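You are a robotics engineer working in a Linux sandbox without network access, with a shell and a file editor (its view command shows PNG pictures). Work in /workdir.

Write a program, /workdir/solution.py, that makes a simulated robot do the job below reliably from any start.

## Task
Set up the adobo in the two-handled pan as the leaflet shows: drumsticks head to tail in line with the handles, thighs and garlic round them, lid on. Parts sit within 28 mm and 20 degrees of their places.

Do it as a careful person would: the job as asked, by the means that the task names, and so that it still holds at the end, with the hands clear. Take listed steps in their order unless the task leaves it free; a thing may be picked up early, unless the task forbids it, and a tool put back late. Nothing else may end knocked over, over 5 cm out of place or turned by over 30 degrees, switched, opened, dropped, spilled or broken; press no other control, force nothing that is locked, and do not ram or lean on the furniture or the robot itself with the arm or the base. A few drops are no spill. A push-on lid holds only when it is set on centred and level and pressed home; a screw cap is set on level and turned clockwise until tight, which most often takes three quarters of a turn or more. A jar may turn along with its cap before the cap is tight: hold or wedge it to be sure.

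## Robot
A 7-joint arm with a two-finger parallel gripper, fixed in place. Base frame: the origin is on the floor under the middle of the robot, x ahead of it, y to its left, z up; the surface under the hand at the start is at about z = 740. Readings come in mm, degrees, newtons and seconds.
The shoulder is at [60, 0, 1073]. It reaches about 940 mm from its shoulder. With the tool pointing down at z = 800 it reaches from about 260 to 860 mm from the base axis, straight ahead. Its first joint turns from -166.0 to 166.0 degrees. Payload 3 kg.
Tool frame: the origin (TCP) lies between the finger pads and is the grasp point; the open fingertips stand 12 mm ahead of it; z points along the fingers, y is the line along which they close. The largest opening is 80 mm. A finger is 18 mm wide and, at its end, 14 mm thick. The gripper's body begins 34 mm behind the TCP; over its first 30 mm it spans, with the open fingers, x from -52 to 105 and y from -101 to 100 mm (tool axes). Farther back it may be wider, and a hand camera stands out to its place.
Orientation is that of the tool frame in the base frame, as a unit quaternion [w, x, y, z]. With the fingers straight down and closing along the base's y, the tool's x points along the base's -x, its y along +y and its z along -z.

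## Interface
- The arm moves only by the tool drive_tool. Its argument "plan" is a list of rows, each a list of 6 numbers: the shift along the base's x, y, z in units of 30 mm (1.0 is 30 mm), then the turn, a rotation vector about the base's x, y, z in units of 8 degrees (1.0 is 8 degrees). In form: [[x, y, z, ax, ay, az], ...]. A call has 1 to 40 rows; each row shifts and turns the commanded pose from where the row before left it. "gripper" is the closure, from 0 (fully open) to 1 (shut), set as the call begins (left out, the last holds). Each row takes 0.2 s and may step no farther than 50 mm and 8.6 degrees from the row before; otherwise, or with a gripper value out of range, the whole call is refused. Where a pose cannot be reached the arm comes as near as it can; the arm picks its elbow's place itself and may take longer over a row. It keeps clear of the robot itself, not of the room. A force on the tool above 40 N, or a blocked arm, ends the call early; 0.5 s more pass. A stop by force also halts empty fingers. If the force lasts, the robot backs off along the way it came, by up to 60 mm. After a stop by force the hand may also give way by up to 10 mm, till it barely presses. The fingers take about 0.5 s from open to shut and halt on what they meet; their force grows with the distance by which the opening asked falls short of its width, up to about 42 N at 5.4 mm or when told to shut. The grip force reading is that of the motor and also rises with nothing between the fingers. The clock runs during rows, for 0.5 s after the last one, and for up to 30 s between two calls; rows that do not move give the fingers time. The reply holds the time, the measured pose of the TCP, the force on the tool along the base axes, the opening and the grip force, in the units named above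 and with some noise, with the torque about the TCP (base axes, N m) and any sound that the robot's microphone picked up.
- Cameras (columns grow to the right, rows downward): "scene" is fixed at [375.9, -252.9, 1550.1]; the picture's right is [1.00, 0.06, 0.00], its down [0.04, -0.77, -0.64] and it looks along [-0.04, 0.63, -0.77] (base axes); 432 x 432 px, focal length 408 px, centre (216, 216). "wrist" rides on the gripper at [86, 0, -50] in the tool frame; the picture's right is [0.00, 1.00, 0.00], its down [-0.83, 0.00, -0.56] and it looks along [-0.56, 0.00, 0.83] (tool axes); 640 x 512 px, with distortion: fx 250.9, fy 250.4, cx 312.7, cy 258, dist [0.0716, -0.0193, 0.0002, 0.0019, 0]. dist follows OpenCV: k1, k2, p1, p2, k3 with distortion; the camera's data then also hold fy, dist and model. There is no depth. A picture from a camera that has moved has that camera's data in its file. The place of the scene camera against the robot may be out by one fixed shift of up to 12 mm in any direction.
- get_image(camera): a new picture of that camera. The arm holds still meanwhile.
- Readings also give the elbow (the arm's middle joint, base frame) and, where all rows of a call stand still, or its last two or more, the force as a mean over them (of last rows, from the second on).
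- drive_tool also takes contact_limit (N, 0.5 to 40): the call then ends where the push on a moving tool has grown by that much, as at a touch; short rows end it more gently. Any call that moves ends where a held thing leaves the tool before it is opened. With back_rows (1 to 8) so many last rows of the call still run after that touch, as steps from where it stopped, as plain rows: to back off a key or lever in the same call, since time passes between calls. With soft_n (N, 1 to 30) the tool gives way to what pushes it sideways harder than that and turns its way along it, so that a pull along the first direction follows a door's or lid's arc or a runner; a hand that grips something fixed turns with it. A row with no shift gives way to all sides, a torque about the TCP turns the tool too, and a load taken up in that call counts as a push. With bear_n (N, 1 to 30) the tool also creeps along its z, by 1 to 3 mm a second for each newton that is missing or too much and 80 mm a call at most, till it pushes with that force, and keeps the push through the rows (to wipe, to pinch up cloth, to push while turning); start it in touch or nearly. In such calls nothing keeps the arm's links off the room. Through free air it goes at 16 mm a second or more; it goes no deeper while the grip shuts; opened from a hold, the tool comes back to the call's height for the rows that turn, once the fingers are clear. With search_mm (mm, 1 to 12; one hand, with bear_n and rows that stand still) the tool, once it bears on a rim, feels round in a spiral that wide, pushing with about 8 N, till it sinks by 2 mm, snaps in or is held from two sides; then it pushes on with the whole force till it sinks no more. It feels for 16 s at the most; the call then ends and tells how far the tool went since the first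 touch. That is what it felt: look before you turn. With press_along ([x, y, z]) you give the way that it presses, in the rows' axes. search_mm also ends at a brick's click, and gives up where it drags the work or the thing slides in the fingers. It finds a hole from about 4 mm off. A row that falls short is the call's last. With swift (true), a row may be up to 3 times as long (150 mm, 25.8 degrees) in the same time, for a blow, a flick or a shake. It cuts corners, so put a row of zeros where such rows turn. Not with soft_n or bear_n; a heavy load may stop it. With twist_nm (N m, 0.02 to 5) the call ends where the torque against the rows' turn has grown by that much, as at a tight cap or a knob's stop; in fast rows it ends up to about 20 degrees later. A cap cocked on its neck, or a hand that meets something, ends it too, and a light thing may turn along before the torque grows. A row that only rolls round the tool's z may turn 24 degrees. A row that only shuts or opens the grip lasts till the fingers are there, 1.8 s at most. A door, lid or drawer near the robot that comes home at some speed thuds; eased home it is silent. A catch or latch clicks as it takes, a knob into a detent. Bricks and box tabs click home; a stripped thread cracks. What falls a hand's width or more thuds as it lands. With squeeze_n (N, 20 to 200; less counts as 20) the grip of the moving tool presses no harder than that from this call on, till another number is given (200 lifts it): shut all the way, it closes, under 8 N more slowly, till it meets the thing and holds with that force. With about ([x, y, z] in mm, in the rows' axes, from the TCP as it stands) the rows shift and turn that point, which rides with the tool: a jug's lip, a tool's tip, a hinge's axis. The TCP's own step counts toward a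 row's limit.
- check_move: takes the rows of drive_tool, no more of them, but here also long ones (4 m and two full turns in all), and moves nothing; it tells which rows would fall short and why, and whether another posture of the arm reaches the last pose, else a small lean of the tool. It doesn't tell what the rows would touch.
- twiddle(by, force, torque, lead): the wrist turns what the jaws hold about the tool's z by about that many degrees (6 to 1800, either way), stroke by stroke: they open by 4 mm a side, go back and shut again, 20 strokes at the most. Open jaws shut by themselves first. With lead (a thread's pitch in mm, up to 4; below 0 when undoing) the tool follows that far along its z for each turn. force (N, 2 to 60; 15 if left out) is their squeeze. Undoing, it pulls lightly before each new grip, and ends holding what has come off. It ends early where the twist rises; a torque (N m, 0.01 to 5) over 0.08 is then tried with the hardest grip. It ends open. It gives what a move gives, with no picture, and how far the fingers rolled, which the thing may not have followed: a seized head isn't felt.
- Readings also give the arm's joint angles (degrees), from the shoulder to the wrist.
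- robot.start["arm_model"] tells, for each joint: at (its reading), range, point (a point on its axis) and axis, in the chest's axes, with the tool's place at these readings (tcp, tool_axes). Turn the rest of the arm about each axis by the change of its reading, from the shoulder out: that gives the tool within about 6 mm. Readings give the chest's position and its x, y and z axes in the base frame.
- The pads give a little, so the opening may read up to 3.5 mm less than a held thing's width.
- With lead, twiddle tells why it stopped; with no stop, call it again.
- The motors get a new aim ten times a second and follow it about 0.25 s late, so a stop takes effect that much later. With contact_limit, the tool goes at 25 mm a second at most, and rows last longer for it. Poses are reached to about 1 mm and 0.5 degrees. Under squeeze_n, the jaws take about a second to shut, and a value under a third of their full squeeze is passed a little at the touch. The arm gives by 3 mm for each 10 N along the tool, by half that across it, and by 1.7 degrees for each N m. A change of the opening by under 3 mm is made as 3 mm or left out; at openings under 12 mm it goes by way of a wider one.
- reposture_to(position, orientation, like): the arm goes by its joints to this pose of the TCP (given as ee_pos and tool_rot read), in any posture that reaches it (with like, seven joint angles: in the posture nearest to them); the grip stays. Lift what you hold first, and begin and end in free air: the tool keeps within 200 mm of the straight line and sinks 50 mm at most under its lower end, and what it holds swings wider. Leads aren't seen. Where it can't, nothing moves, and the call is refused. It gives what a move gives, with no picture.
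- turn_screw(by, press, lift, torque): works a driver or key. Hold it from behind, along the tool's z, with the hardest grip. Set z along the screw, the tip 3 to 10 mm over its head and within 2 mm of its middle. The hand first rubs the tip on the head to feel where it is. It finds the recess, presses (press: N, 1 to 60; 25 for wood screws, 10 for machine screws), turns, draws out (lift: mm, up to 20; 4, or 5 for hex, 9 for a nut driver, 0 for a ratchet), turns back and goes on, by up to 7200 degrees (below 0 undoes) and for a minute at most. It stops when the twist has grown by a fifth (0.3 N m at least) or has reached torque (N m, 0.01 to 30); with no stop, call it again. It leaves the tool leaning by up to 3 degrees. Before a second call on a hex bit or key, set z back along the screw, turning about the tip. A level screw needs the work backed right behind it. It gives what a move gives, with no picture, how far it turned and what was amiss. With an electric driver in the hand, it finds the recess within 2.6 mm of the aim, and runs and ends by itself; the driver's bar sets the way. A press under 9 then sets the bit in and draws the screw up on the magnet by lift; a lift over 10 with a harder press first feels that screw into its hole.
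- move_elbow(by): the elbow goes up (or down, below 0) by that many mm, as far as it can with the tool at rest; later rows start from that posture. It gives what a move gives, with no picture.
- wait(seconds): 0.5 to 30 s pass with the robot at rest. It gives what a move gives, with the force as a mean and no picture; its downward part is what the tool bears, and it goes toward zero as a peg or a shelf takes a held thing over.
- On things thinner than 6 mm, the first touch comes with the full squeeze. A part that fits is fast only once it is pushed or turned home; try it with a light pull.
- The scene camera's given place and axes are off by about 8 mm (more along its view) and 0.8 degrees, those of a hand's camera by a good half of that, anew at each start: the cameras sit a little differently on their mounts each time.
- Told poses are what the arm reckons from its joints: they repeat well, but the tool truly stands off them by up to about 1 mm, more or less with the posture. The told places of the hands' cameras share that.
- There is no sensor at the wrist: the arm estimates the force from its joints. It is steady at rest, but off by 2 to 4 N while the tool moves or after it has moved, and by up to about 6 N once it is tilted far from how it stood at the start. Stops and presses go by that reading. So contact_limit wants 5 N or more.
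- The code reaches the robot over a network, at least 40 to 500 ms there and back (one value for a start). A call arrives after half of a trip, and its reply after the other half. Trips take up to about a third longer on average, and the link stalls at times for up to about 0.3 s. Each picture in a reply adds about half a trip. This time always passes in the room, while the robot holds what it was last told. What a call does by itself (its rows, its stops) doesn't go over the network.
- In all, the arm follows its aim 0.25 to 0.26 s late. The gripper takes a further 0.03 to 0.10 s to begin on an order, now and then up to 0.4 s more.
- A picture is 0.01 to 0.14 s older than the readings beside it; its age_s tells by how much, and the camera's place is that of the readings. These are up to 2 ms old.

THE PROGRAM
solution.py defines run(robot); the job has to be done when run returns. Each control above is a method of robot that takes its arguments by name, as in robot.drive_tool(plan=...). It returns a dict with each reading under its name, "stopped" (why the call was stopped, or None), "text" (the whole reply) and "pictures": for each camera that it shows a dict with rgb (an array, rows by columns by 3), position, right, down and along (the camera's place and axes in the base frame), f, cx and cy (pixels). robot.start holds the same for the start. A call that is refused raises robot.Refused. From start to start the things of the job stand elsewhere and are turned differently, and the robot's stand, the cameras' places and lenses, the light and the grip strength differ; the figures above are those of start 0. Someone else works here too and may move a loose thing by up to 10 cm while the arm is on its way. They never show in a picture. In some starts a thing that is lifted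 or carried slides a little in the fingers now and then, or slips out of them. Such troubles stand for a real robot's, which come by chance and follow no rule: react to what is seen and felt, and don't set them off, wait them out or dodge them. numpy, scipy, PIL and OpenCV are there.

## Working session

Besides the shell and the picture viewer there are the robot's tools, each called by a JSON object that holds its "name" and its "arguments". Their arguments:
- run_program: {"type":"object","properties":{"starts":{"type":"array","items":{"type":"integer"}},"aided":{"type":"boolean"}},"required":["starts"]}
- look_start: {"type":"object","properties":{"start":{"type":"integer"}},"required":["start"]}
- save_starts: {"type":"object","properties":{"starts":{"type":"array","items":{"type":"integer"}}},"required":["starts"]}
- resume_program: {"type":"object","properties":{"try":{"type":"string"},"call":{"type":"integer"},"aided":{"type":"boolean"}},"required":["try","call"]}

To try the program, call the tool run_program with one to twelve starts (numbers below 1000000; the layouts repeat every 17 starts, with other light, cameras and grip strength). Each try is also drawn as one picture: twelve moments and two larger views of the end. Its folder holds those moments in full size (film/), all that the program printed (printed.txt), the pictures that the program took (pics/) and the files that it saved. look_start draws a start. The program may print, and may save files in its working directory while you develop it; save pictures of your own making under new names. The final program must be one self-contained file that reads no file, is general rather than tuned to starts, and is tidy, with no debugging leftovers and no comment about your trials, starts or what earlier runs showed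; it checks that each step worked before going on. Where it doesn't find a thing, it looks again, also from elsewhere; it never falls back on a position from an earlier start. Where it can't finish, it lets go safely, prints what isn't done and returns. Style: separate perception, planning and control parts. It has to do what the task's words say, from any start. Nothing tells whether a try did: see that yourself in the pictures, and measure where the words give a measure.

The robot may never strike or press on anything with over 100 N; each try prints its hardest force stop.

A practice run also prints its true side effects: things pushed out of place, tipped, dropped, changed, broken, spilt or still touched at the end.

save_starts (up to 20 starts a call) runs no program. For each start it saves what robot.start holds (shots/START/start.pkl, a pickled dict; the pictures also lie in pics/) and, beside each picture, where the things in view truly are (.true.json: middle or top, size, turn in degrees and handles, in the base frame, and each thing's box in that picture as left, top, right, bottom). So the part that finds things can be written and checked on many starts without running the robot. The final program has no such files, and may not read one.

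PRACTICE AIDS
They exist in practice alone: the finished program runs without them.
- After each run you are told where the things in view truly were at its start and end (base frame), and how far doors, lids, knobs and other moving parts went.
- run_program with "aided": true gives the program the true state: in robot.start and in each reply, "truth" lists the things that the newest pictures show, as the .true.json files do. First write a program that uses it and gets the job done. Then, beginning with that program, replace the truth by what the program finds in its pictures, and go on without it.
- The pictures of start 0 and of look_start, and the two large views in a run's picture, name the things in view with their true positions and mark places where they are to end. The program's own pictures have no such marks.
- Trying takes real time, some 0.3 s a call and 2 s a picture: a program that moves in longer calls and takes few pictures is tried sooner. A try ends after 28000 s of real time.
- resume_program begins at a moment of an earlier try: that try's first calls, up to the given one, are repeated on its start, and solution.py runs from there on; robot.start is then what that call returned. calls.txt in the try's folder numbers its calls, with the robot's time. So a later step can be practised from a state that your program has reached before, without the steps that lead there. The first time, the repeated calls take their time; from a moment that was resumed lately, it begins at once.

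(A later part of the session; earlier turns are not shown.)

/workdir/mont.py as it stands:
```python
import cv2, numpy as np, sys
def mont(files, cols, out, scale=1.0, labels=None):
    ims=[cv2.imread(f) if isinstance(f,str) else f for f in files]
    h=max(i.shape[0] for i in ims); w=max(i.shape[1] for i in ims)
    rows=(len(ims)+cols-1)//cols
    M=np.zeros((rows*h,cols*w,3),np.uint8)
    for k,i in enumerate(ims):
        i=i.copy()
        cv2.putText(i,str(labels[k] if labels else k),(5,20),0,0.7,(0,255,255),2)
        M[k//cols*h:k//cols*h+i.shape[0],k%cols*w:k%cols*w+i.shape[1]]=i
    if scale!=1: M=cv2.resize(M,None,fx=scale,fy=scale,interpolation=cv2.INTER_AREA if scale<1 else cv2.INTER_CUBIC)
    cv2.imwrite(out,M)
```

View /workdir/tmp/a.png

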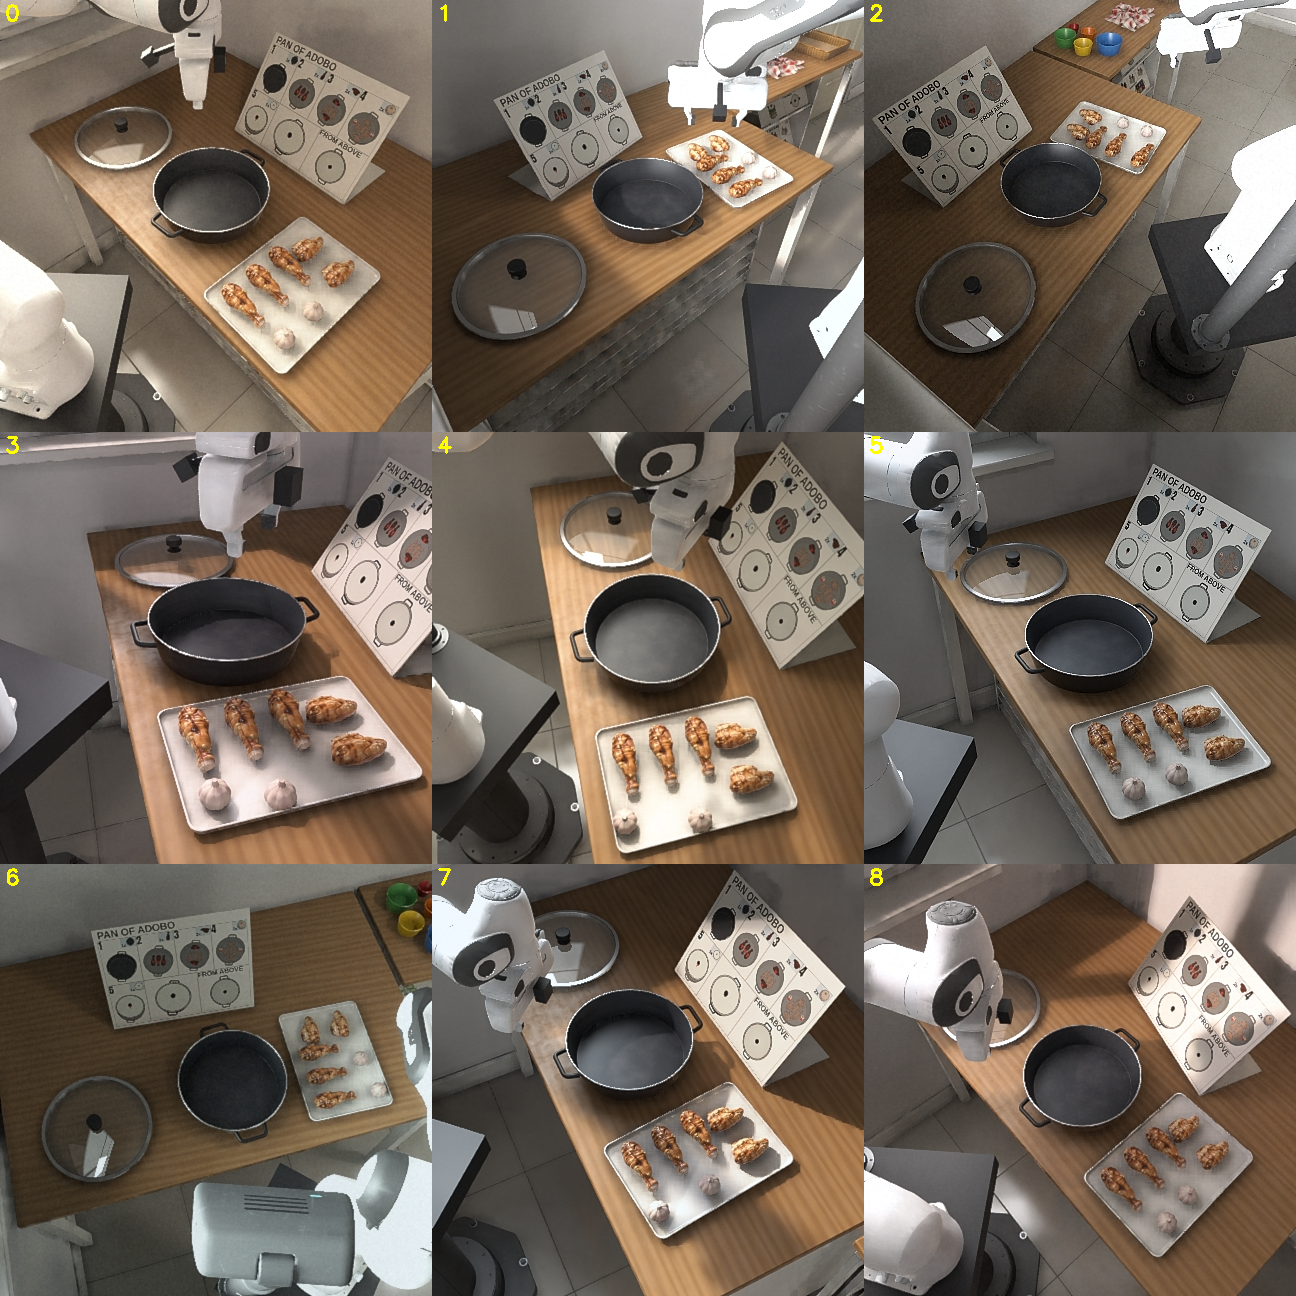

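View /workdir/tmp/b.png

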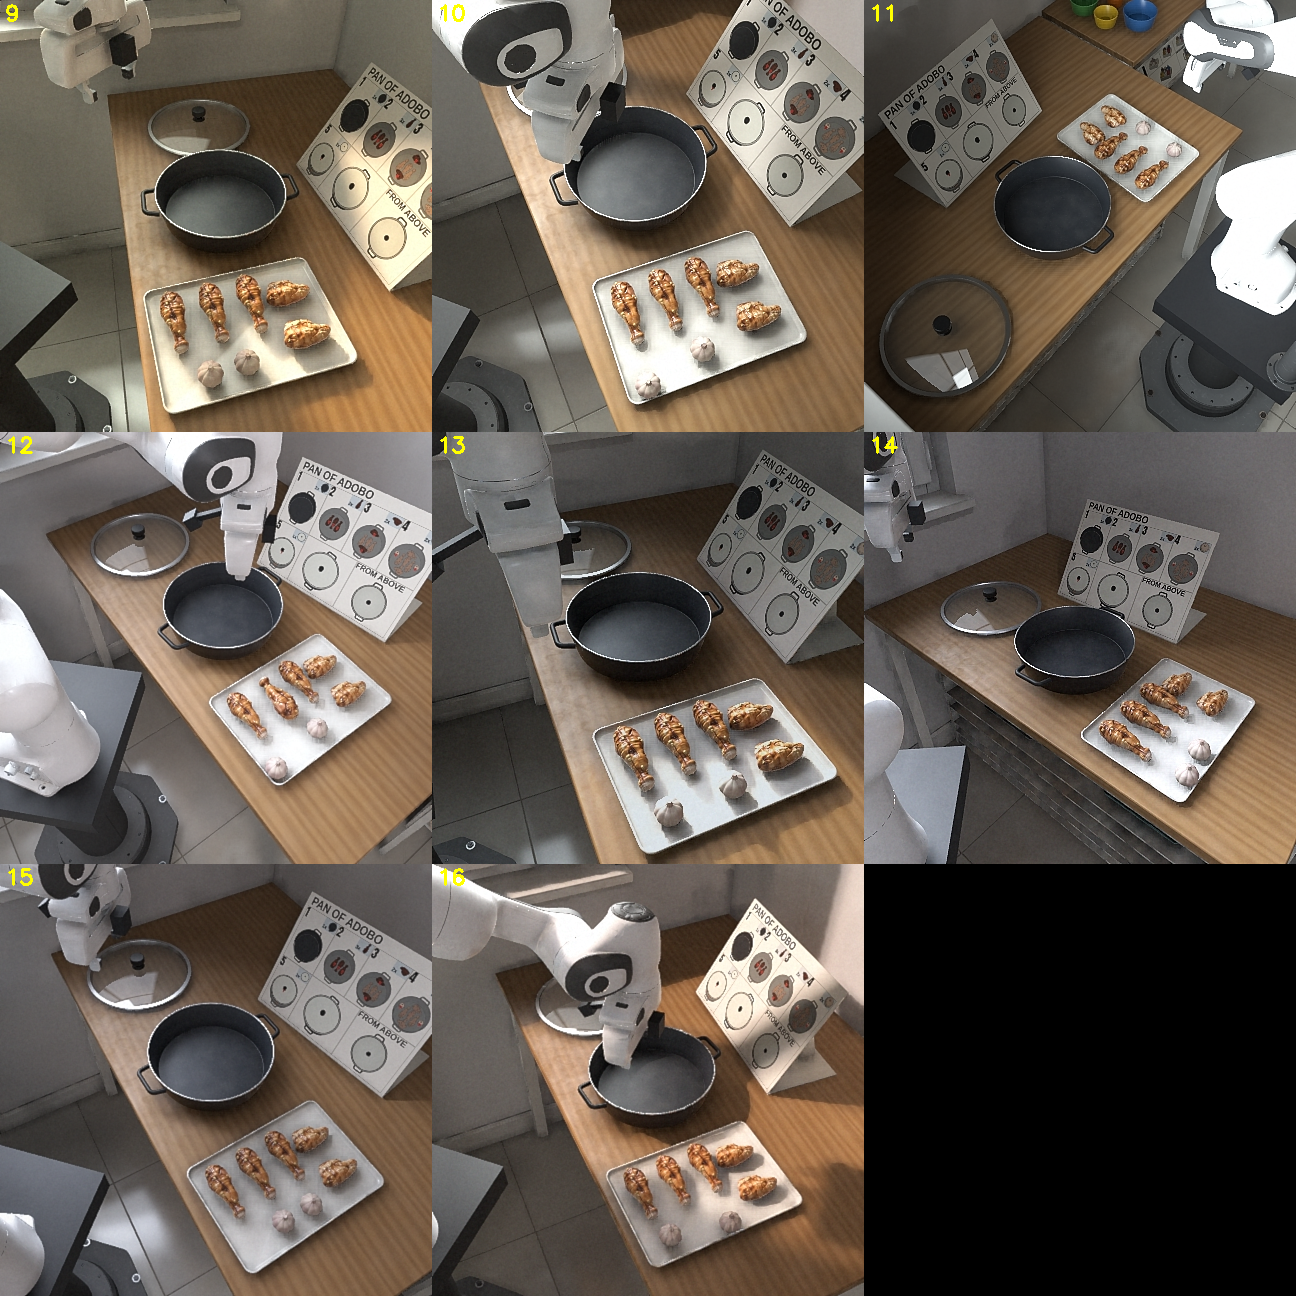

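View /workdir/tmp/c.png

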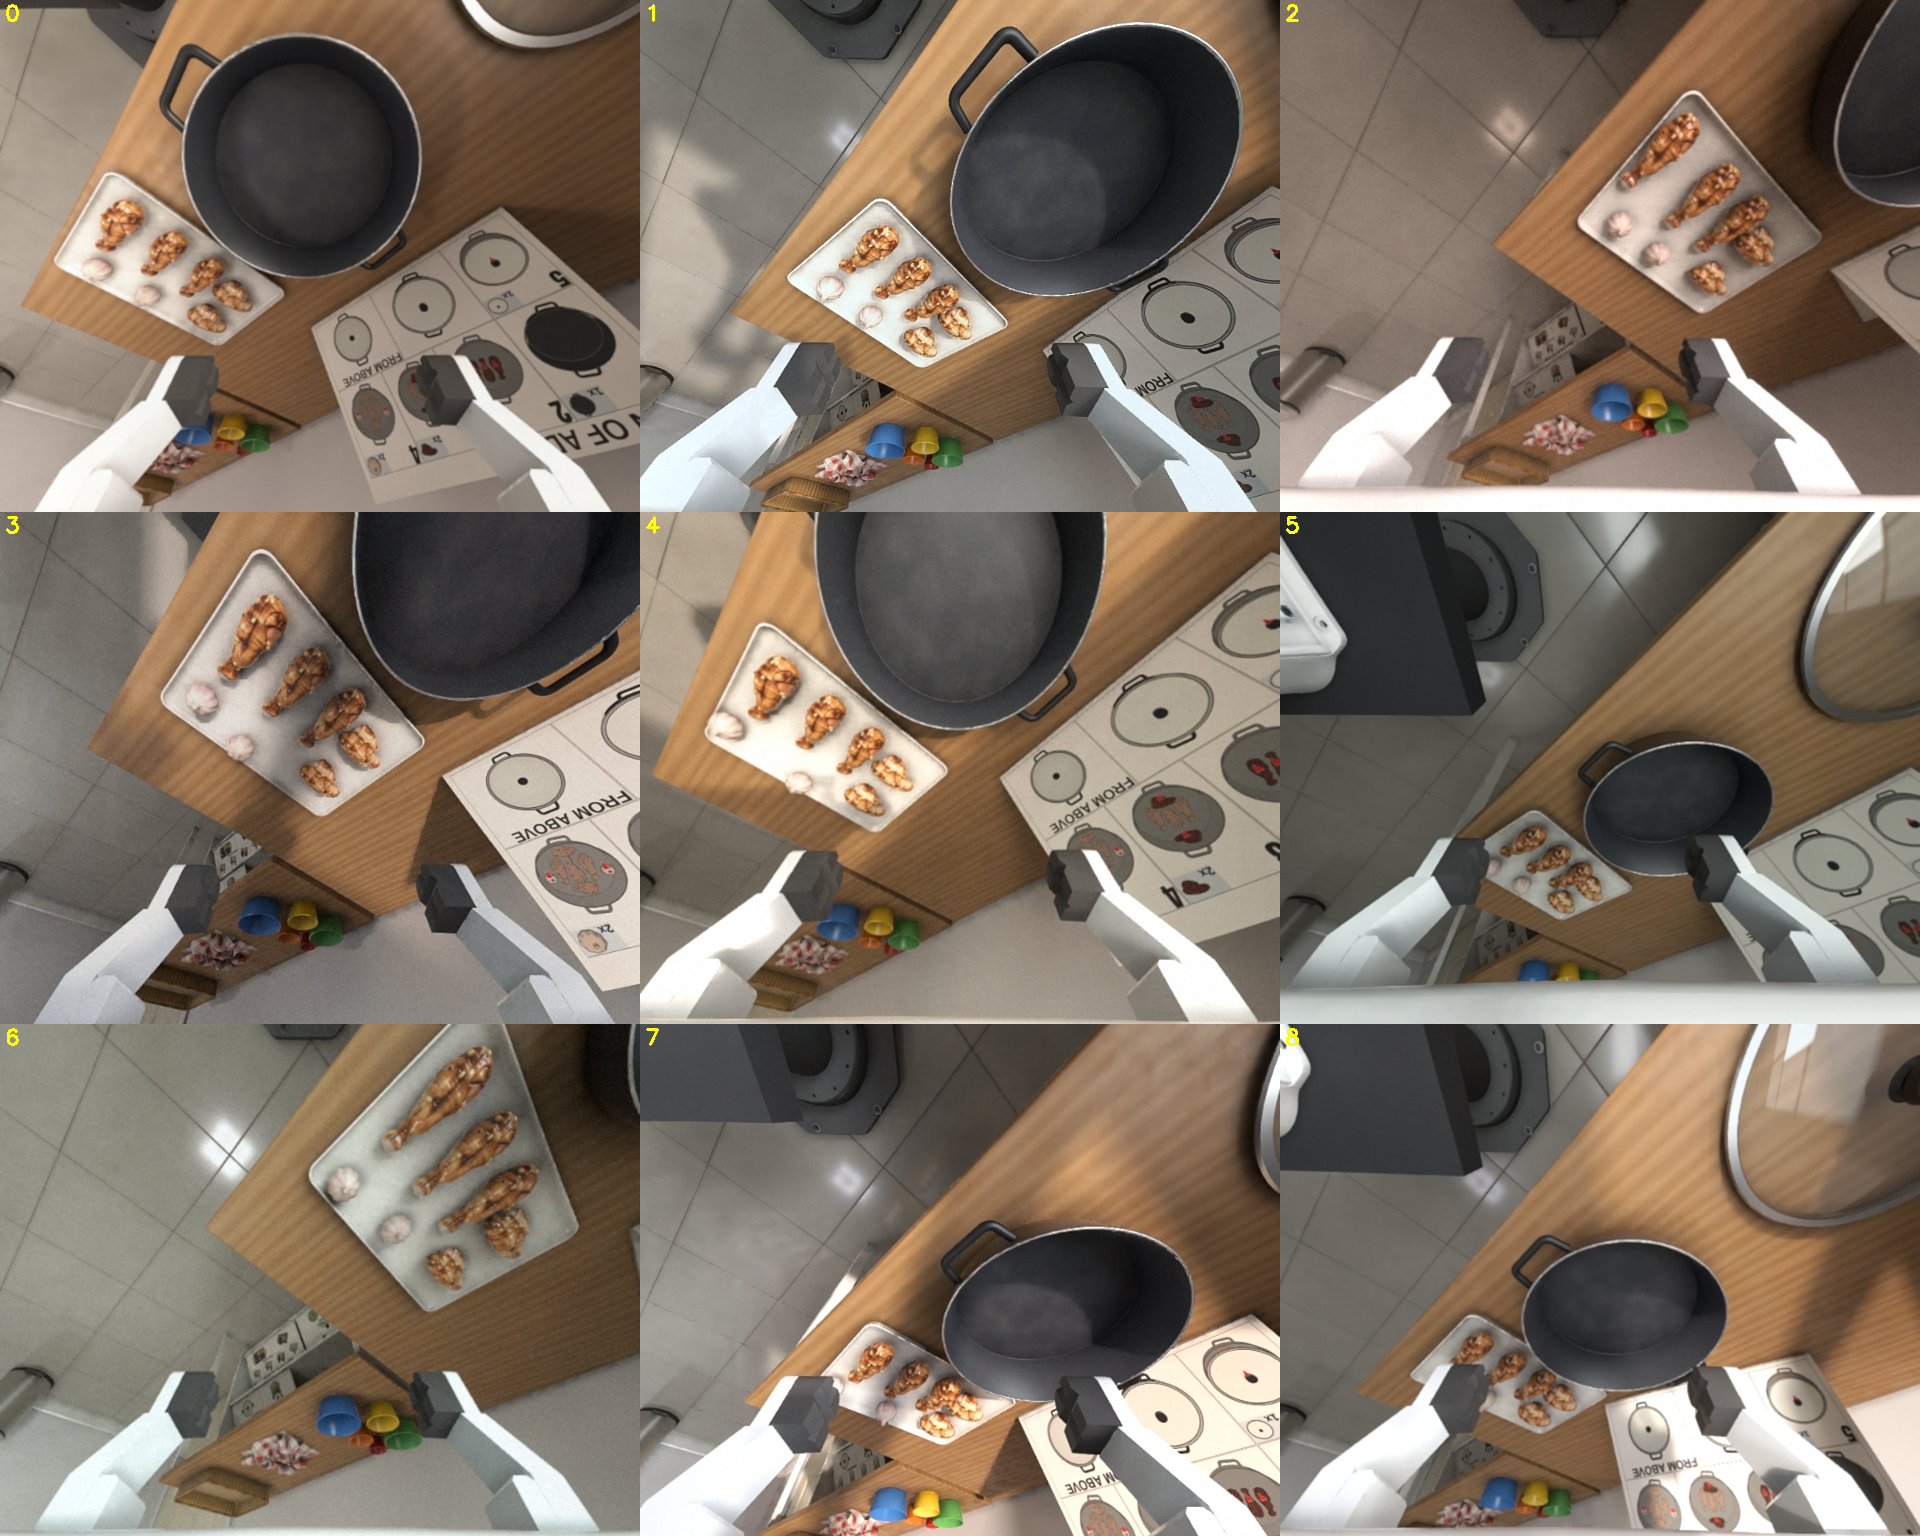

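View /workdir/tmp/d.png

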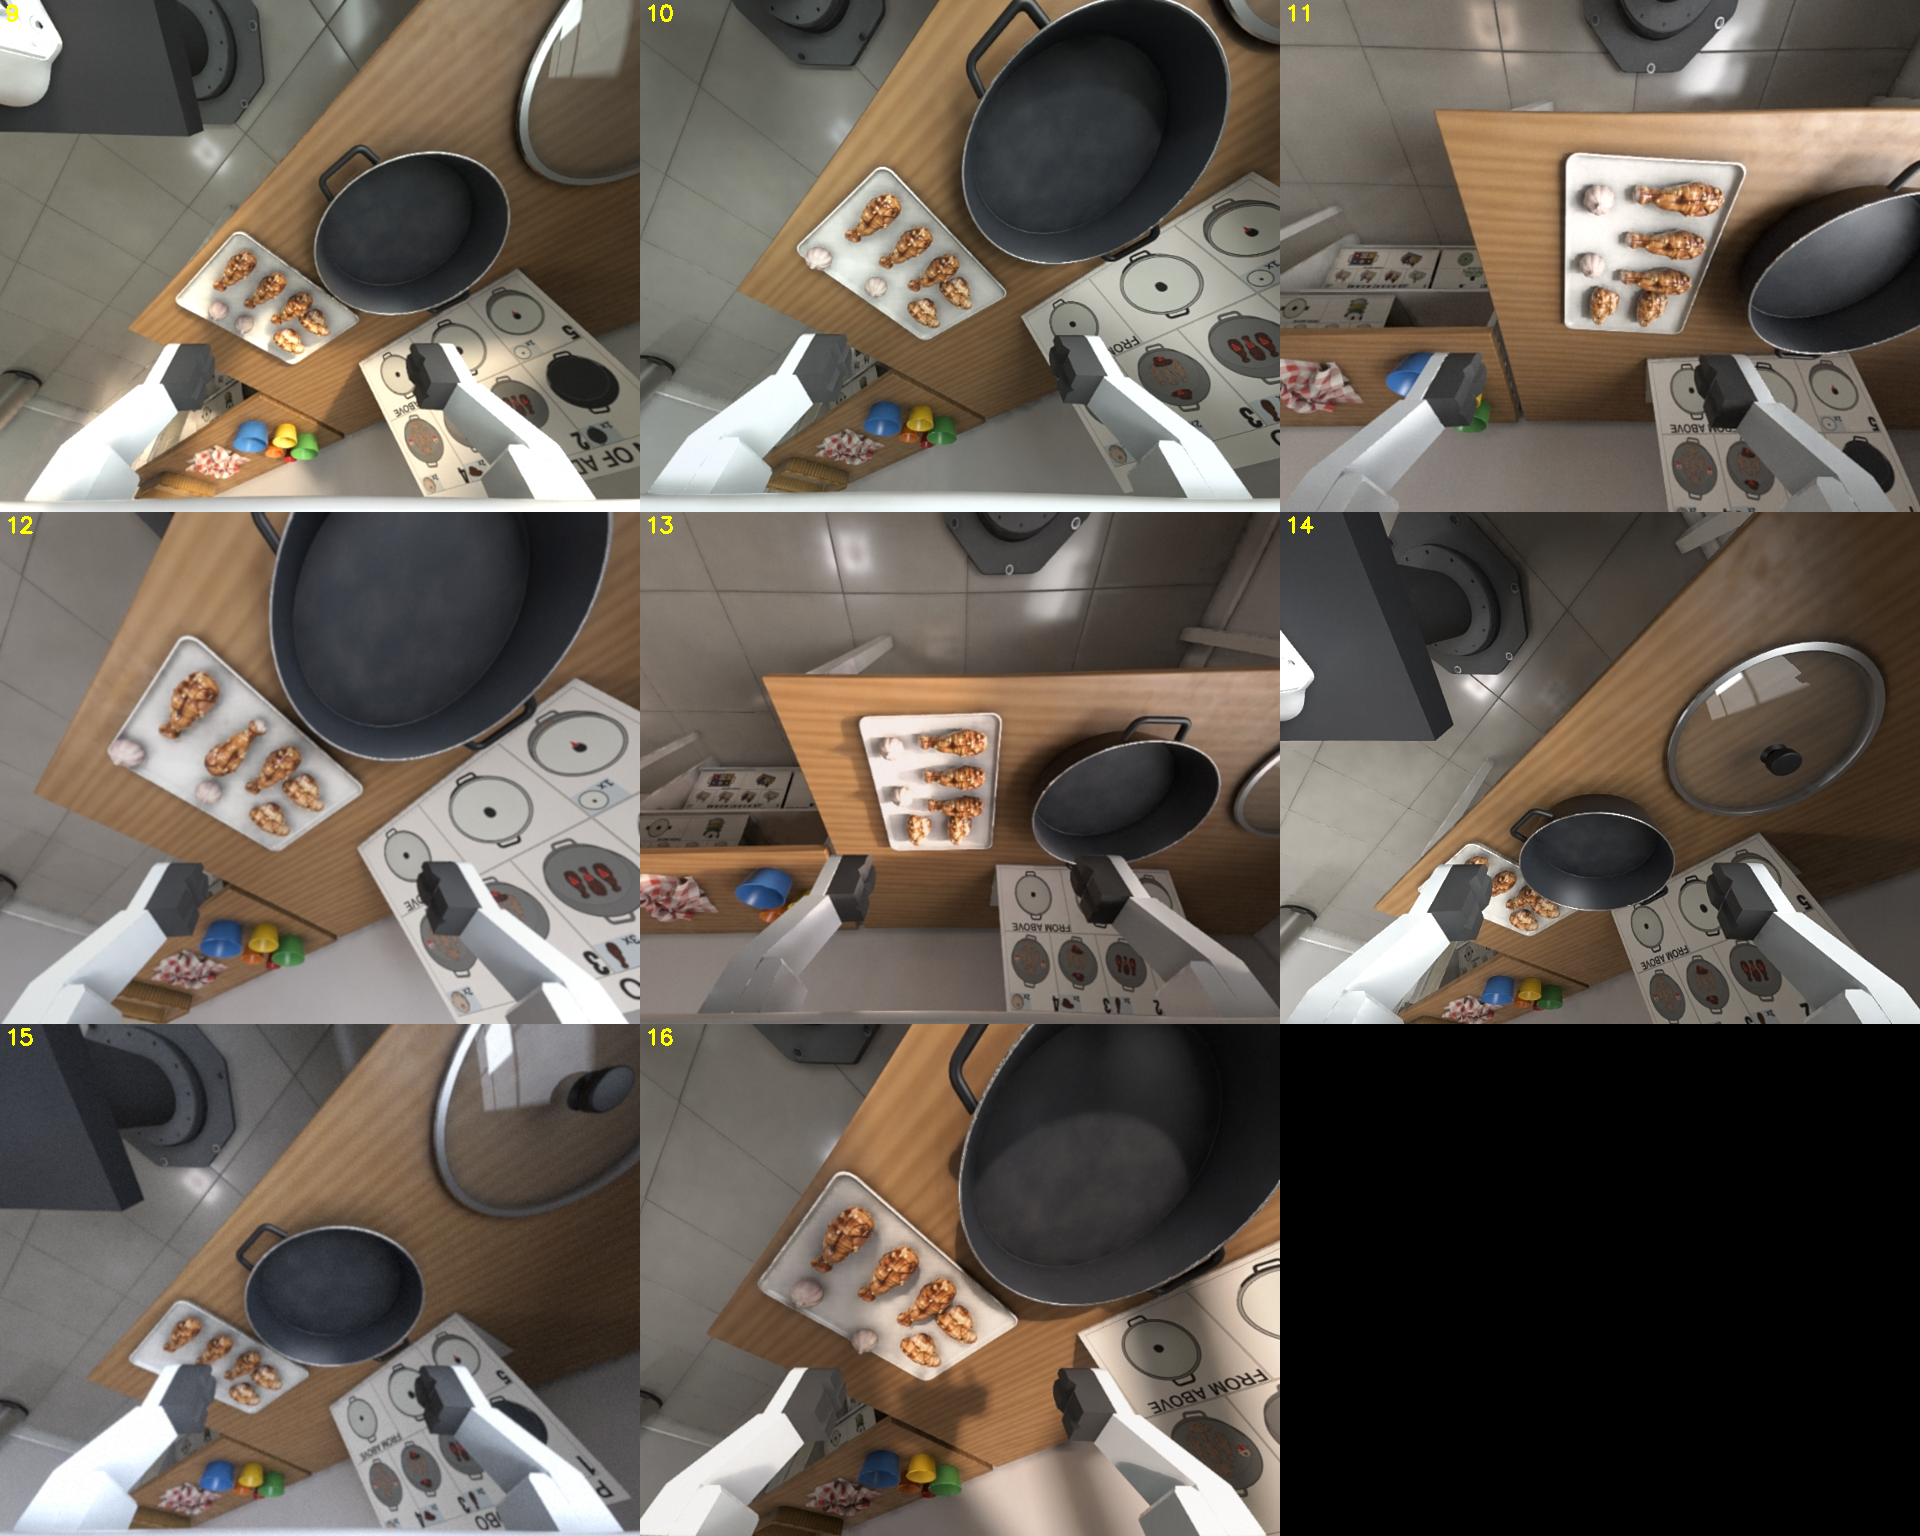

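```bash
cd /workdir; cat > solution.py <<'E'
import numpy as np, pickle, cv2
from scipy.spatial.transform import Rotation as Rot

def R_of(q): return Rot.from_quat([q[1],q[2],q[3],q[0]])
def down(yaw, pitch=0):
    return Rot.from_euler('z',yaw,degrees=True)*Rot.from_euler('y',-pitch,degrees=True)*Rot.from_matrix(np.diag([-1.,1,-1]))
class A:
    def __init__(s,r): s.r=r; s.last=r.start
    def go(s,p,R,step=40,**k):
        p0=np.array(s.last['ee_pos']); R0=R_of(s.last['tool_rot'])
        d=np.array(p)-p0; w=(R*R0.inv()).as_rotvec(degrees=True)
        n=int(max(1,np.ceil(np.linalg.norm(d)/step),np.ceil(np.linalg.norm(w)/8)))
        s.last=s.r.drive_tool(plan=[list(d/n/30)+list(w/n/8)]*n,**k)
        print(np.round(p),s.last['text'], list(s.last['pictures']))
        return s.last
def run(robot):
    a=A(robot)
    T=robot.start['truth']
    print(T)
    L=dict(centre=[615,669,873],yaw=-46)
    u=np.array([np.cos(np.radians(L['yaw'])),np.sin(np.radians(L['yaw'])),0]); v=np.array([-u[1],u[0],0])
    c=np.array(L['centre'],float)
    pics=[]
    for du,dist,dz in [(0,260,0),(-100,175,50),(0,175,50),(100,175,50),(150,175,50),(100,190,-50),(-100,190,-50)]:
        R=down(L['yaw']+90,24)
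        al=R.apply([-0.56,0,0.83])
        cam=c+du*u+np.array([0,0,dz])+v*dz*0.6-al*dist
        p=cam-R.apply([86,0,-50])
        a.go(p,R)
        r=robot.get_image(camera='wrist'); a.last=r
        print(r['text'],r.keys())
        pics.append(r['pictures']['wrist'])
    pickle.dump(pics,open('leaf.pkl','wb'))
E
```

```text
(no output)
```

{"name": "run_program", "arguments": {"starts": [0], "aided": true}}

```text
start 0: the program crashed; ended at 2 s after 2 calls; force stops 0; side effects: none; picture: runs/003_start0/film.png
truly, at the start (base frame, mm): two handled pan middle [344.0, 442.0, 775.0], turned -40.0 degrees; seasoned chicken drumstick middle [428.0, 141.0, 763.0], turned -46.0 degrees; seasoned chicken drumstick middle [481.0, 192.0, 763.0], turned -46.0 degrees; seasoned chicken drumstick middle [534.0, 244.0, 763.0], turned -46.0 degrees; seasoned chicken thigh middle [580.0, 301.0, 761.0], turned 44.0 degrees; whole garlic head middle [511.0, 71.0, 764.0], turned -46.0 degrees; seasoned chicken thigh middle [643.0, 237.0, 761.0], turned 44.0 degrees; whole garlic head middle [575.0, 134.0, 764.0], turned -46.0 degrees; knobbed pan lid middle [60.0, 709.0, 771.0], turned 29.0 degrees; adobo leaflet middle [615.0, 669.0, 873.0], turned -46.0 degrees
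truly, at the end (base frame, mm): two handled pan middle [344.0, 442.0, 775.0], turned -40.0 degrees; seasoned chicken drumstick middle [428.0, 141.0, 763.0], turned -46.0 degrees; seasoned chicken drumstick middle [481.0, 192.0, 763.0], turned -46.0 degrees; seasoned chicken drumstick middle [534.0, 244.0, 763.0], turned -46.0 degrees; seasoned chicken thigh middle [580.0, 301.0, 761.0], turned 44.0 degrees; whole garlic head middle [511.0, 71.0, 764.0], turned -46.0 degrees; seasoned chicken thigh middle [643.0, 237.0, 761.0], turned 44.0 degrees; whole garlic head middle [575.0, 134.0, 764.0], turned -46.0 degrees; knobbed pan lid middle [60.0, 709.0, 771.0], turned 29.0 degrees; adobo leaflet middle [615.0, 669.0, 873.0], turned -46.0 degrees
[{'name': 'two handled pan', 'centre': [344.0, 442.0, 775.0], 'size': [294.0, 364.0, 71.0], 'yaw': -40.0, 'tilt': 0, 'foot_top_z': [740.0, 811.0]}, {'name': 'seasoned chicken drumstick', 'centre': [428.0, 141.0, 763.0], 'size': [122.0, 47.0, 38.0], 'yaw': -46.0, 'tilt': 3, 'foot_top_z': [742.0, 784.0]}, {'name': 'seasoned chicken drumstick', 'centre': [481.0, 192.0, 763.0], 'size': [122.0, 47.0, 38.0], 'yaw': -46.0, 'tilt': 3, 'foot_top_z': [742.0, 784.0]}, {'name': 'seasoned chicken drumstick', 'centre': [534.0, 244.0, 763.0], 'size': [122.0, 47.0, 38.0], 'yaw': -46.0, 'tilt': 3, 'foot_top_z': [742.0, 784.0]}, {'name': 'seasoned chicken thigh', 'centre': [580.0, 301.0, 761.0], 'size': [90.0, 54.0, 34.0], 'yaw': 44.0, 'tilt': 0, 'foot_top_z': [744.0, 778.0]}, {'name': 'whole garlic head', 'centre': [511.0, 71.0, 764.0], 'size': [43.0, 43.0, 41.0], 'yaw': -46.0, 'tilt': 0, 'foot_top_z': [744.0, 785.0]}, {'name': 'seasoned chicken thigh', 'centre': [643.0, 237.0, 761.0], 'size': [90.0, 54.0, 34.0], 'yaw': 44.0, 'tilt': 0, 'foot_top_z':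 [744.0, 778.0]}, {'name': 'whole garlic head', 'centre': [575.0, 134.0, 764.0], 'size': [43.0, 43.0, 41.0], 'yaw': -46.0, 'tilt': 0, 'foot_top_z': [744.0, 785.0]}, {'name': 'knobbed pan lid', 'centre': [60.0, 709.0, 771.0], 'size': [300.0, 300.0, 63.0], 'yaw': 29.0, 'tilt': 0, 'foot_top_z': [740.0, 803.0]}, {'name': 'adobo leaflet', 'centre': [615.0, 669.0, 873.0], 'size': [420.0, 193.0, 265.0], 'yaw': -46.0, 'tilt': 0, 'foot_top_z': [740.0, 1005.0]}]
[ 527.  584. 1000.] t: 2.0
ee_pos: [527.4, 584.0, 1001.2]
tool_rot: [0.192, -0.368, 0.906, 0.079]
wrist_force: [-2.1, -0.9, -0.6]
wrist_torque: [0.2, -0.14, 0.08]
grip_width: 80.0
grasp_force: 0.1
joint angles: [48.5, 28.7, 3.4, 96.8, -8.6, 31.0, 13.4]
elbow: [205.0, 170.9, 1311.1]
joints allow a turn about the tool's z of: [140.0, -250.0]
chest position: [0.1, -0.1, 1072.9]
chest axes: [[1.0, 0.0, 0.0], [0.0, 1.0, 0.0001], [0.0, -0.0001, 1.0]] []
taken dict_keys(['stopped', 'text', 'taken', 'truth', 'pictures'])
Traceback (most recent call last):
  File "solution.py", line 29, in run
    a.go(p,R)
    ~~~~^^^^^
  File "solution.py", line 10, in go
    p0=np.array(s.last['ee_pos']); R0=R_of(s.last['tool_rot'])
                ~~~~~~^^^^^^^^^^
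KeyError: 'ee_pos'
```

```bash
cd /workdir; sed -i "s/r=robot.get_image(camera='wrist'); a.last=r/r=robot.get_image(camera='wrist')/; s/^    print(T)$//; s/print(np.round(p),s.last\['text'\], list(s.last\['pictures'\]))/print(np.round(p),s.last['ee_pos'],s.last['stopped'])/; s/print(r\['text'\],r.keys())//" solution.py; ls -R runs/003_start0
```

```text
runs/003_start0:
calls.txt
film
film.png
pics
printed.txt
solution.py

runs/003_start0/film:
00_0s.png
01_0s.png
02_0s.png
03_0s.png
04_0s.png
05_0s.png
06_2s.png
07_2s.png
08_2s.png
09_2s.png
10_2s.png
11_2s.png

runs/003_start0/pics:
000_scene.json
000_scene.png
000_wrist.json
000_wrist.png
002_wrist.json
002_wrist.png
```

{"name": "run_program", "arguments": {"starts": [0], "aided": true}}

```text
start 0: the program ran to its end; ended at 12 s after 14 calls; force stops 0; side effects: none; picture: runs/004_start0/film.png
truly, at the start (base frame, mm): two handled pan middle [344.0, 442.0, 775.0], turned -40.0 degrees; seasoned chicken drumstick middle [428.0, 141.0, 763.0], turned -46.0 degrees; seasoned chicken drumstick middle [481.0, 192.0, 763.0], turned -46.0 degrees; seasoned chicken drumstick middle [534.0, 244.0, 763.0], turned -46.0 degrees; seasoned chicken thigh middle [580.0, 301.0, 761.0], turned 44.0 degrees; whole garlic head middle [511.0, 71.0, 764.0], turned -46.0 degrees; seasoned chicken thigh middle [643.0, 237.0, 761.0], turned 44.0 degrees; whole garlic head middle [575.0, 134.0, 764.0], turned -46.0 degrees; knobbed pan lid middle [60.0, 709.0, 771.0], turned 29.0 degrees; adobo leaflet middle [615.0, 669.0, 873.0], turned -46.0 degrees
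truly, at the end (base frame, mm): two handled pan middle [344.0, 442.0, 775.0], turned -40.0 degrees; seasoned chicken drumstick middle [428.0, 141.0, 763.0], turned -46.0 degrees; seasoned chicken drumstick middle [481.0, 192.0, 763.0], turned -46.0 degrees; seasoned chicken drumstick middle [534.0, 244.0, 763.0], turned -46.0 degrees; seasoned chicken thigh middle [580.0, 301.0, 761.0], turned 44.0 degrees; whole garlic head middle [511.0, 71.0, 764.0], turned -46.0 degrees; seasoned chicken thigh middle [643.0, 237.0, 761.0], turned 44.0 degrees; whole garlic head middle [575.0, 134.0, 764.0], turned -46.0 degrees; knobbed pan lid middle [60.0, 709.0, 771.0], turned 29.0 degrees; adobo leaflet middle [615.0, 669.0, 873.0], turned -46.0 degrees
[ 527.  584. 1000.] [527.3, 583.5, 999.8] None
[ 531.  727. 1005.] [531.4, 728.2, 1005.4] None
[ 601.  655. 1005.] [600.1, 655.7, 1005.7] None
[ 670.  583. 1005.] [670.2, 583.6, 1004.6] None
[ 705.  547. 1005.] [704.7, 547.3, 1005.9] None
[618. 533. 913.] [618.1, 532.3, 912.7] None
[479. 677. 913.] [479.3, 676.3, 912.5] None
```

```bash
cd /workdir; ls runs/004_start0 runs/004_start0/pics; python3 -c "
from mont import *
import glob
f=sorted(glob.glob('runs/004_start0/pics/0*_wrist.png'))[1:]
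print(f)
mont(f[:4],2,'tmp/a.png')"
```

```text
runs/004_start0:
calls.txt
film
film.png
leaf.pkl
pics
printed.txt
solution.py

runs/004_start0/pics:
000_scene.json
000_scene.png
000_wrist.json
000_wrist.png
002_wrist.json
002_wrist.png
004_wrist.json
004_wrist.png
007_wrist.json
007_wrist.png
009_wrist.json
009_wrist.png
011_wrist.json
011_wrist.png
013_wrist.json
013_wrist.png
016_wrist.json
016_wrist.png
['runs/004_start0/pics/002_wrist.png', 'runs/004_start0/pics/004_wrist.png', 'runs/004_start0/pics/007_wrist.png', 'runs/004_start0/pics/009_wrist.png', 'runs/004_start0/pics/011_wrist.png', 'runs/004_start0/pics/013_wrist.png', 'runs/004_start0/pics/016_wrist.png']
```

View /workdir/tmp/a.png

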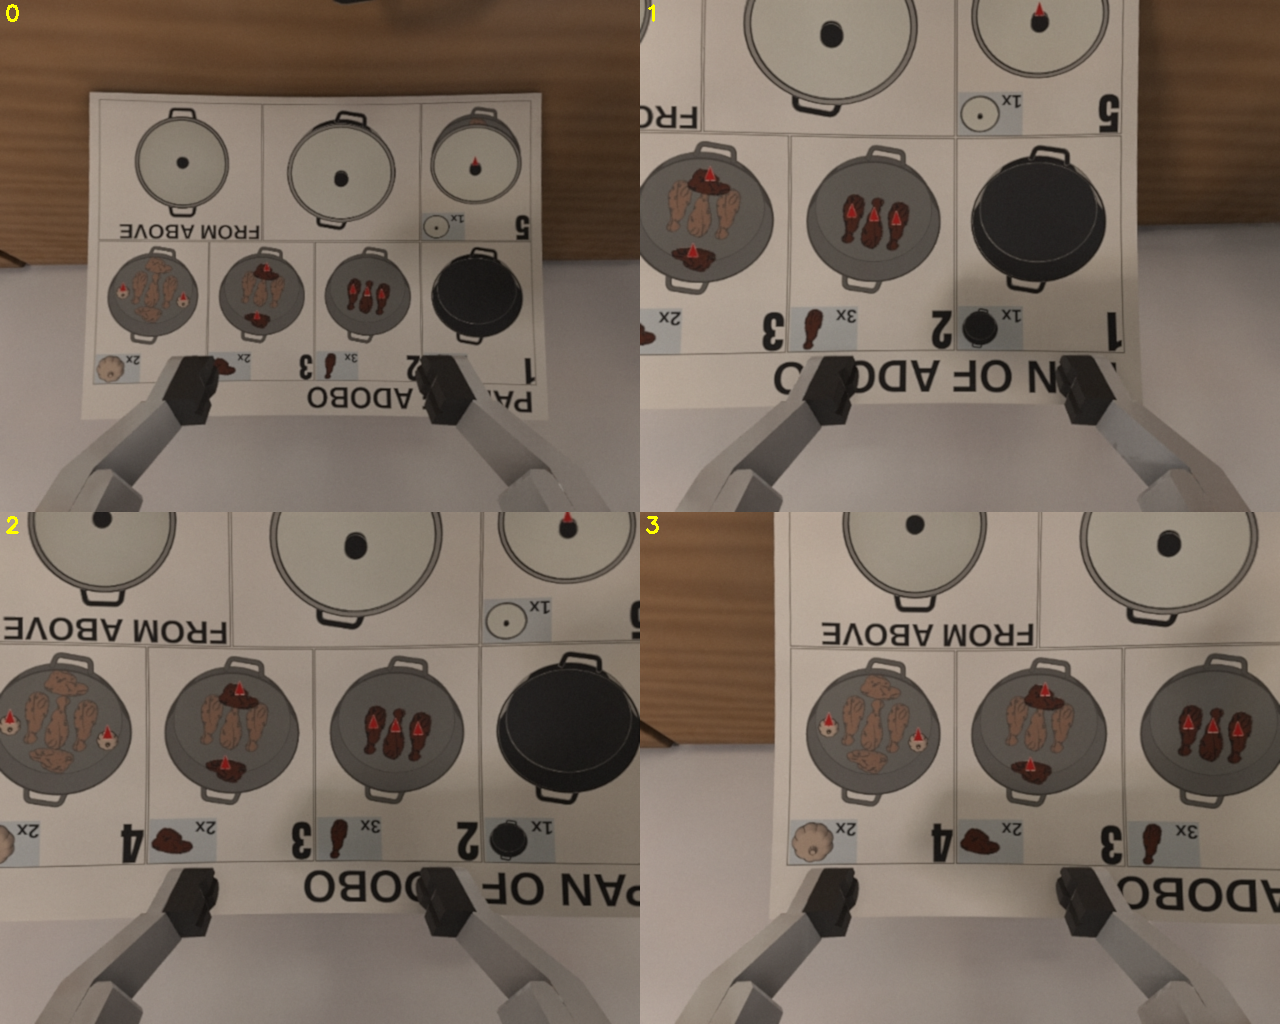

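```bash
cd /workdir; cat > leaf.py <<'E'
import pickle,cv2,numpy as np
from scipy.optimize import least_squares
P=pickle.load(open('runs/004_start0/leaf.pkl','rb'))
def proj(c,X):
    d=X-np.array(c['position']); z=d@c['along']; x=d@c['right']/z; y=d@c['down']/z
    k1,k2,p1,p2,k3=c['dist']; r=x*x+y*y; g=1+k1*r+k2*r*r
    return np.stack([c['f']*(x*g+2*p1*x*y+p2*(r+2*x*x))+c['cx'],c['fy']*(y*g+p1*(r+2*y*y)+2*p2*x*y)+c['cy']],-1)
u=np.array([np.cos(np.radians(-46)),np.sin(np.radians(-46)),0]); v=np.array([-u[1],u[0],0])
t=np.arccos(265/297.)
print(np.degrees(t))
up=v*np.sin(t)+np.array([0,0,np.cos(t)])
C=np.array([615,669,873.])+v*(-193/2+297*np.sin(t)/2)
S=6
a,b=np.meshgrid(np.arange(-220,220,1/S),np.arange(160,-160,-1/S))
X=C+a[...,None]*u+b[...,None]*up
outs=[]
for c in P:
    m=proj(c,X).astype(np.float32)
    outs.append(cv2.remap(c['rgb'][...,::-1].copy(),m[...,0],m[...,1],cv2.INTER_CUBIC))
pickle.dump(outs,open('tmp/rect.pkl','wb'))
cv2.imwrite('tmp/a.png',cv2.convertScaleAbs(cv2.resize(outs[0],None,fx=.4,fy=.4,interpolation=cv2.INTER_AREA),alpha=1.6))
cv2.imwrite('tmp/b.png',cv2.convertScaleAbs(outs[3][200:1000,700:2600],alpha=1.8))
E
python3 leaf.py
```

```text
26.841895429730116
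```

View /workdir/tmp/a.png

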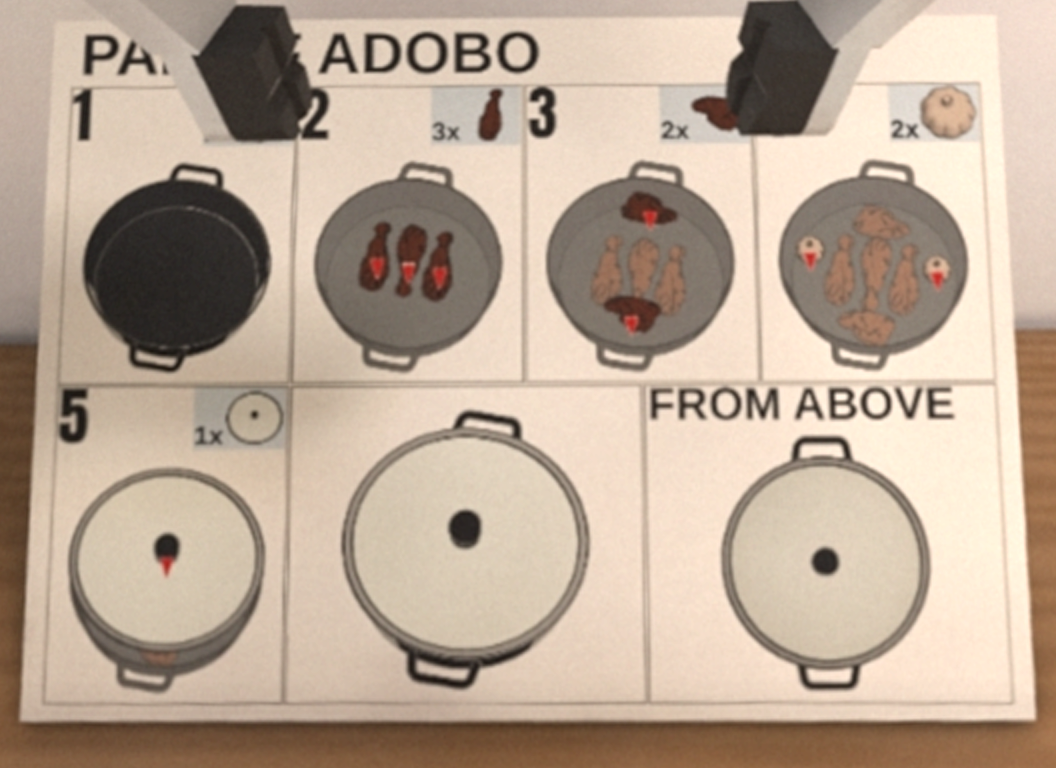

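View /workdir/tmp/b.png

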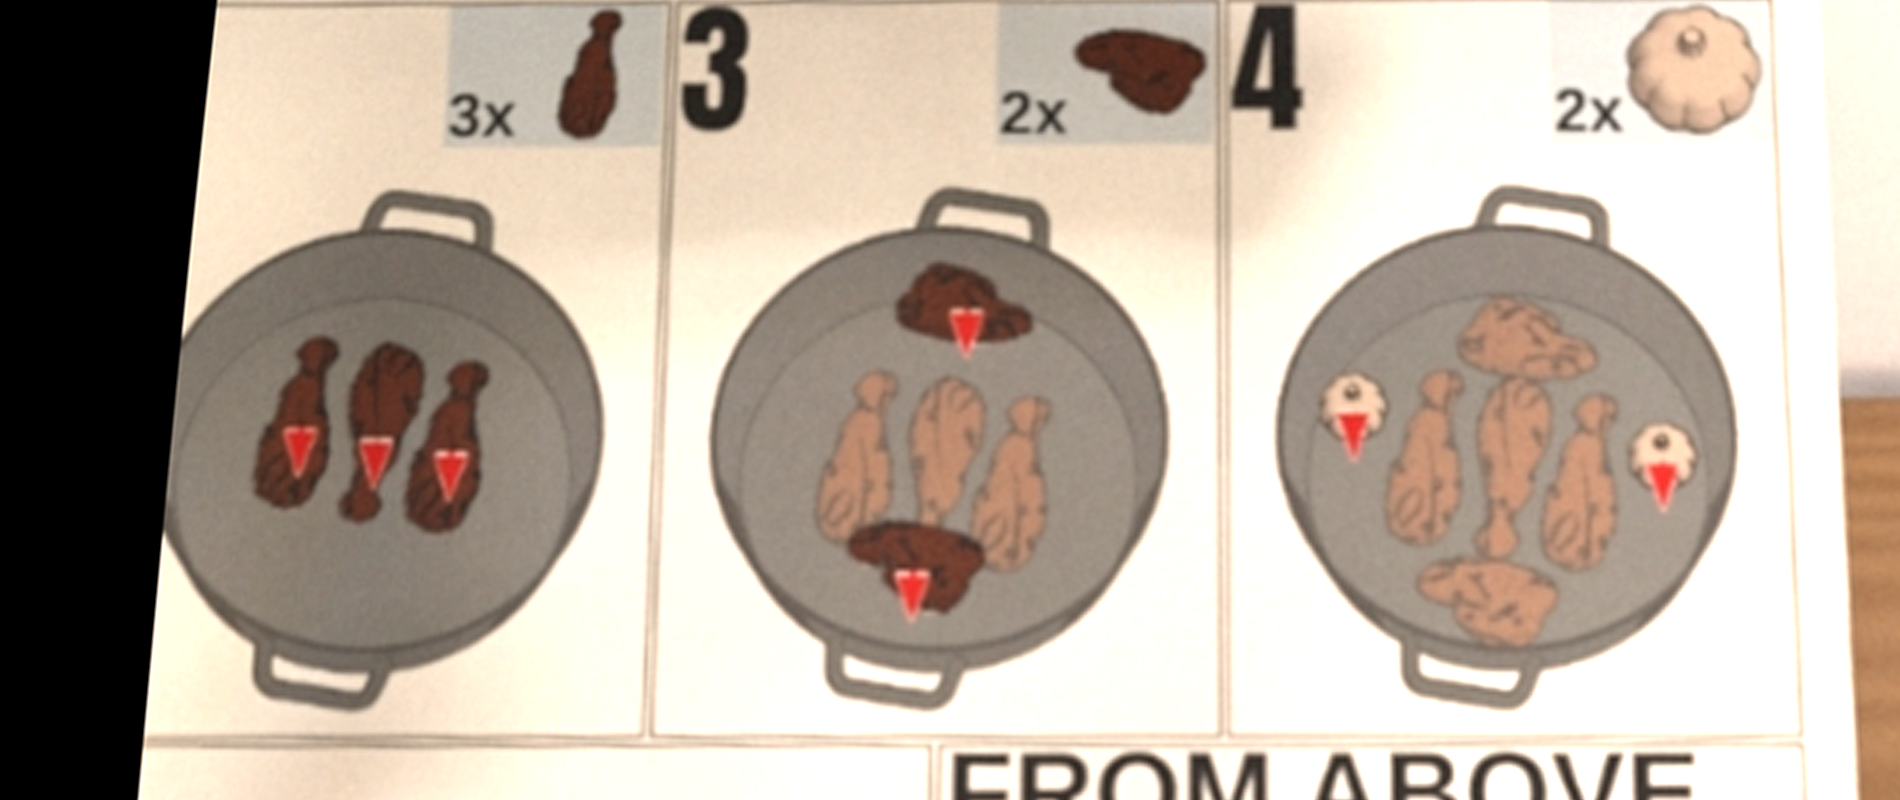

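```bash
cd /workdir; cat > leaf2.py <<'E'
import pickle,cv2,numpy as np
outs=pickle.load(open('tmp/rect.pkl','rb'))
g=cv2.cvtColor(outs[0],cv2.COLOR_BGR2GRAY)
src=np.float32([[54,18],[997,15],[1036,720],[20,722]])/0.4
S=6
dst=np.float32([[0,0],[420*S,0],[420*S,297*S],[0,297*S]])
H=cv2.getPerspectiveTransform(src,dst)
ref=cv2.warpPerspective(outs[0],H,(420*S,297*S))
res=[]
for k in [2,3,4]:
    im=cv2.warpPerspective(outs[k],H,(420*S,297*S))
    sift=cv2.SIFT_create(); 
    f=lambda i:cv2.GaussianBlur(cv2.resize(cv2.convertScaleAbs(cv2.cvtColor(i,cv2.COLOR_BGR2GRAY),alpha=1.6),None,fx=1/3,fy=1/3,interpolation=cv2.INTER_AREA),(0,0),0.8)
    k1,d1=sift.detectAndCompute(f(im),None);k2,d2=sift.detectAndCompute(f(ref),None)
    m=[a for a,b in cv2.BFMatcher().knnMatch(d1,d2,2) if a.distance<.8*b.distance]
    p=np.float32([k1[a.queryIdx].pt for a in m])*3+1;q=np.float32([k2[a.trainIdx].pt for a in m])*3+1
    H2,inl=cv2.findHomography(p,q,cv2.RANSAC,4); print(k,inl.sum())
    res.append(cv2.warpPerspective(outs[k],H2@H,(420*S,297*S),flags=cv2.INTER_CUBIC))
avg=(res[1].astype(float)+res[2])/2
x0,y0=1900,330
c=cv2.resize(cv2.convertScaleAbs(avg[y0:y0+600,x0:x0+600],alpha=1.7),None,fx=2,fy=2,interpolation=cv2.INTER_CUBIC)
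cv2.imwrite('tmp/panel4.png',c)
for i in range(0,1200,100):
    cv2.line(c,(i,0),(i,1200),(255,200,0),1);cv2.line(c,(0,i),(1200,i),(255,200,0),1)
    cv2.putText(c,str(i),(i+2,12),0,.45,(255,0,0));cv2.putText(c,str(i),(2,i+12),0,.45,(255,0,0))
cv2.imwrite('tmp/a.png',c)
E
python3 leaf2.py
```

```text
2 171
3 171
4 148
```

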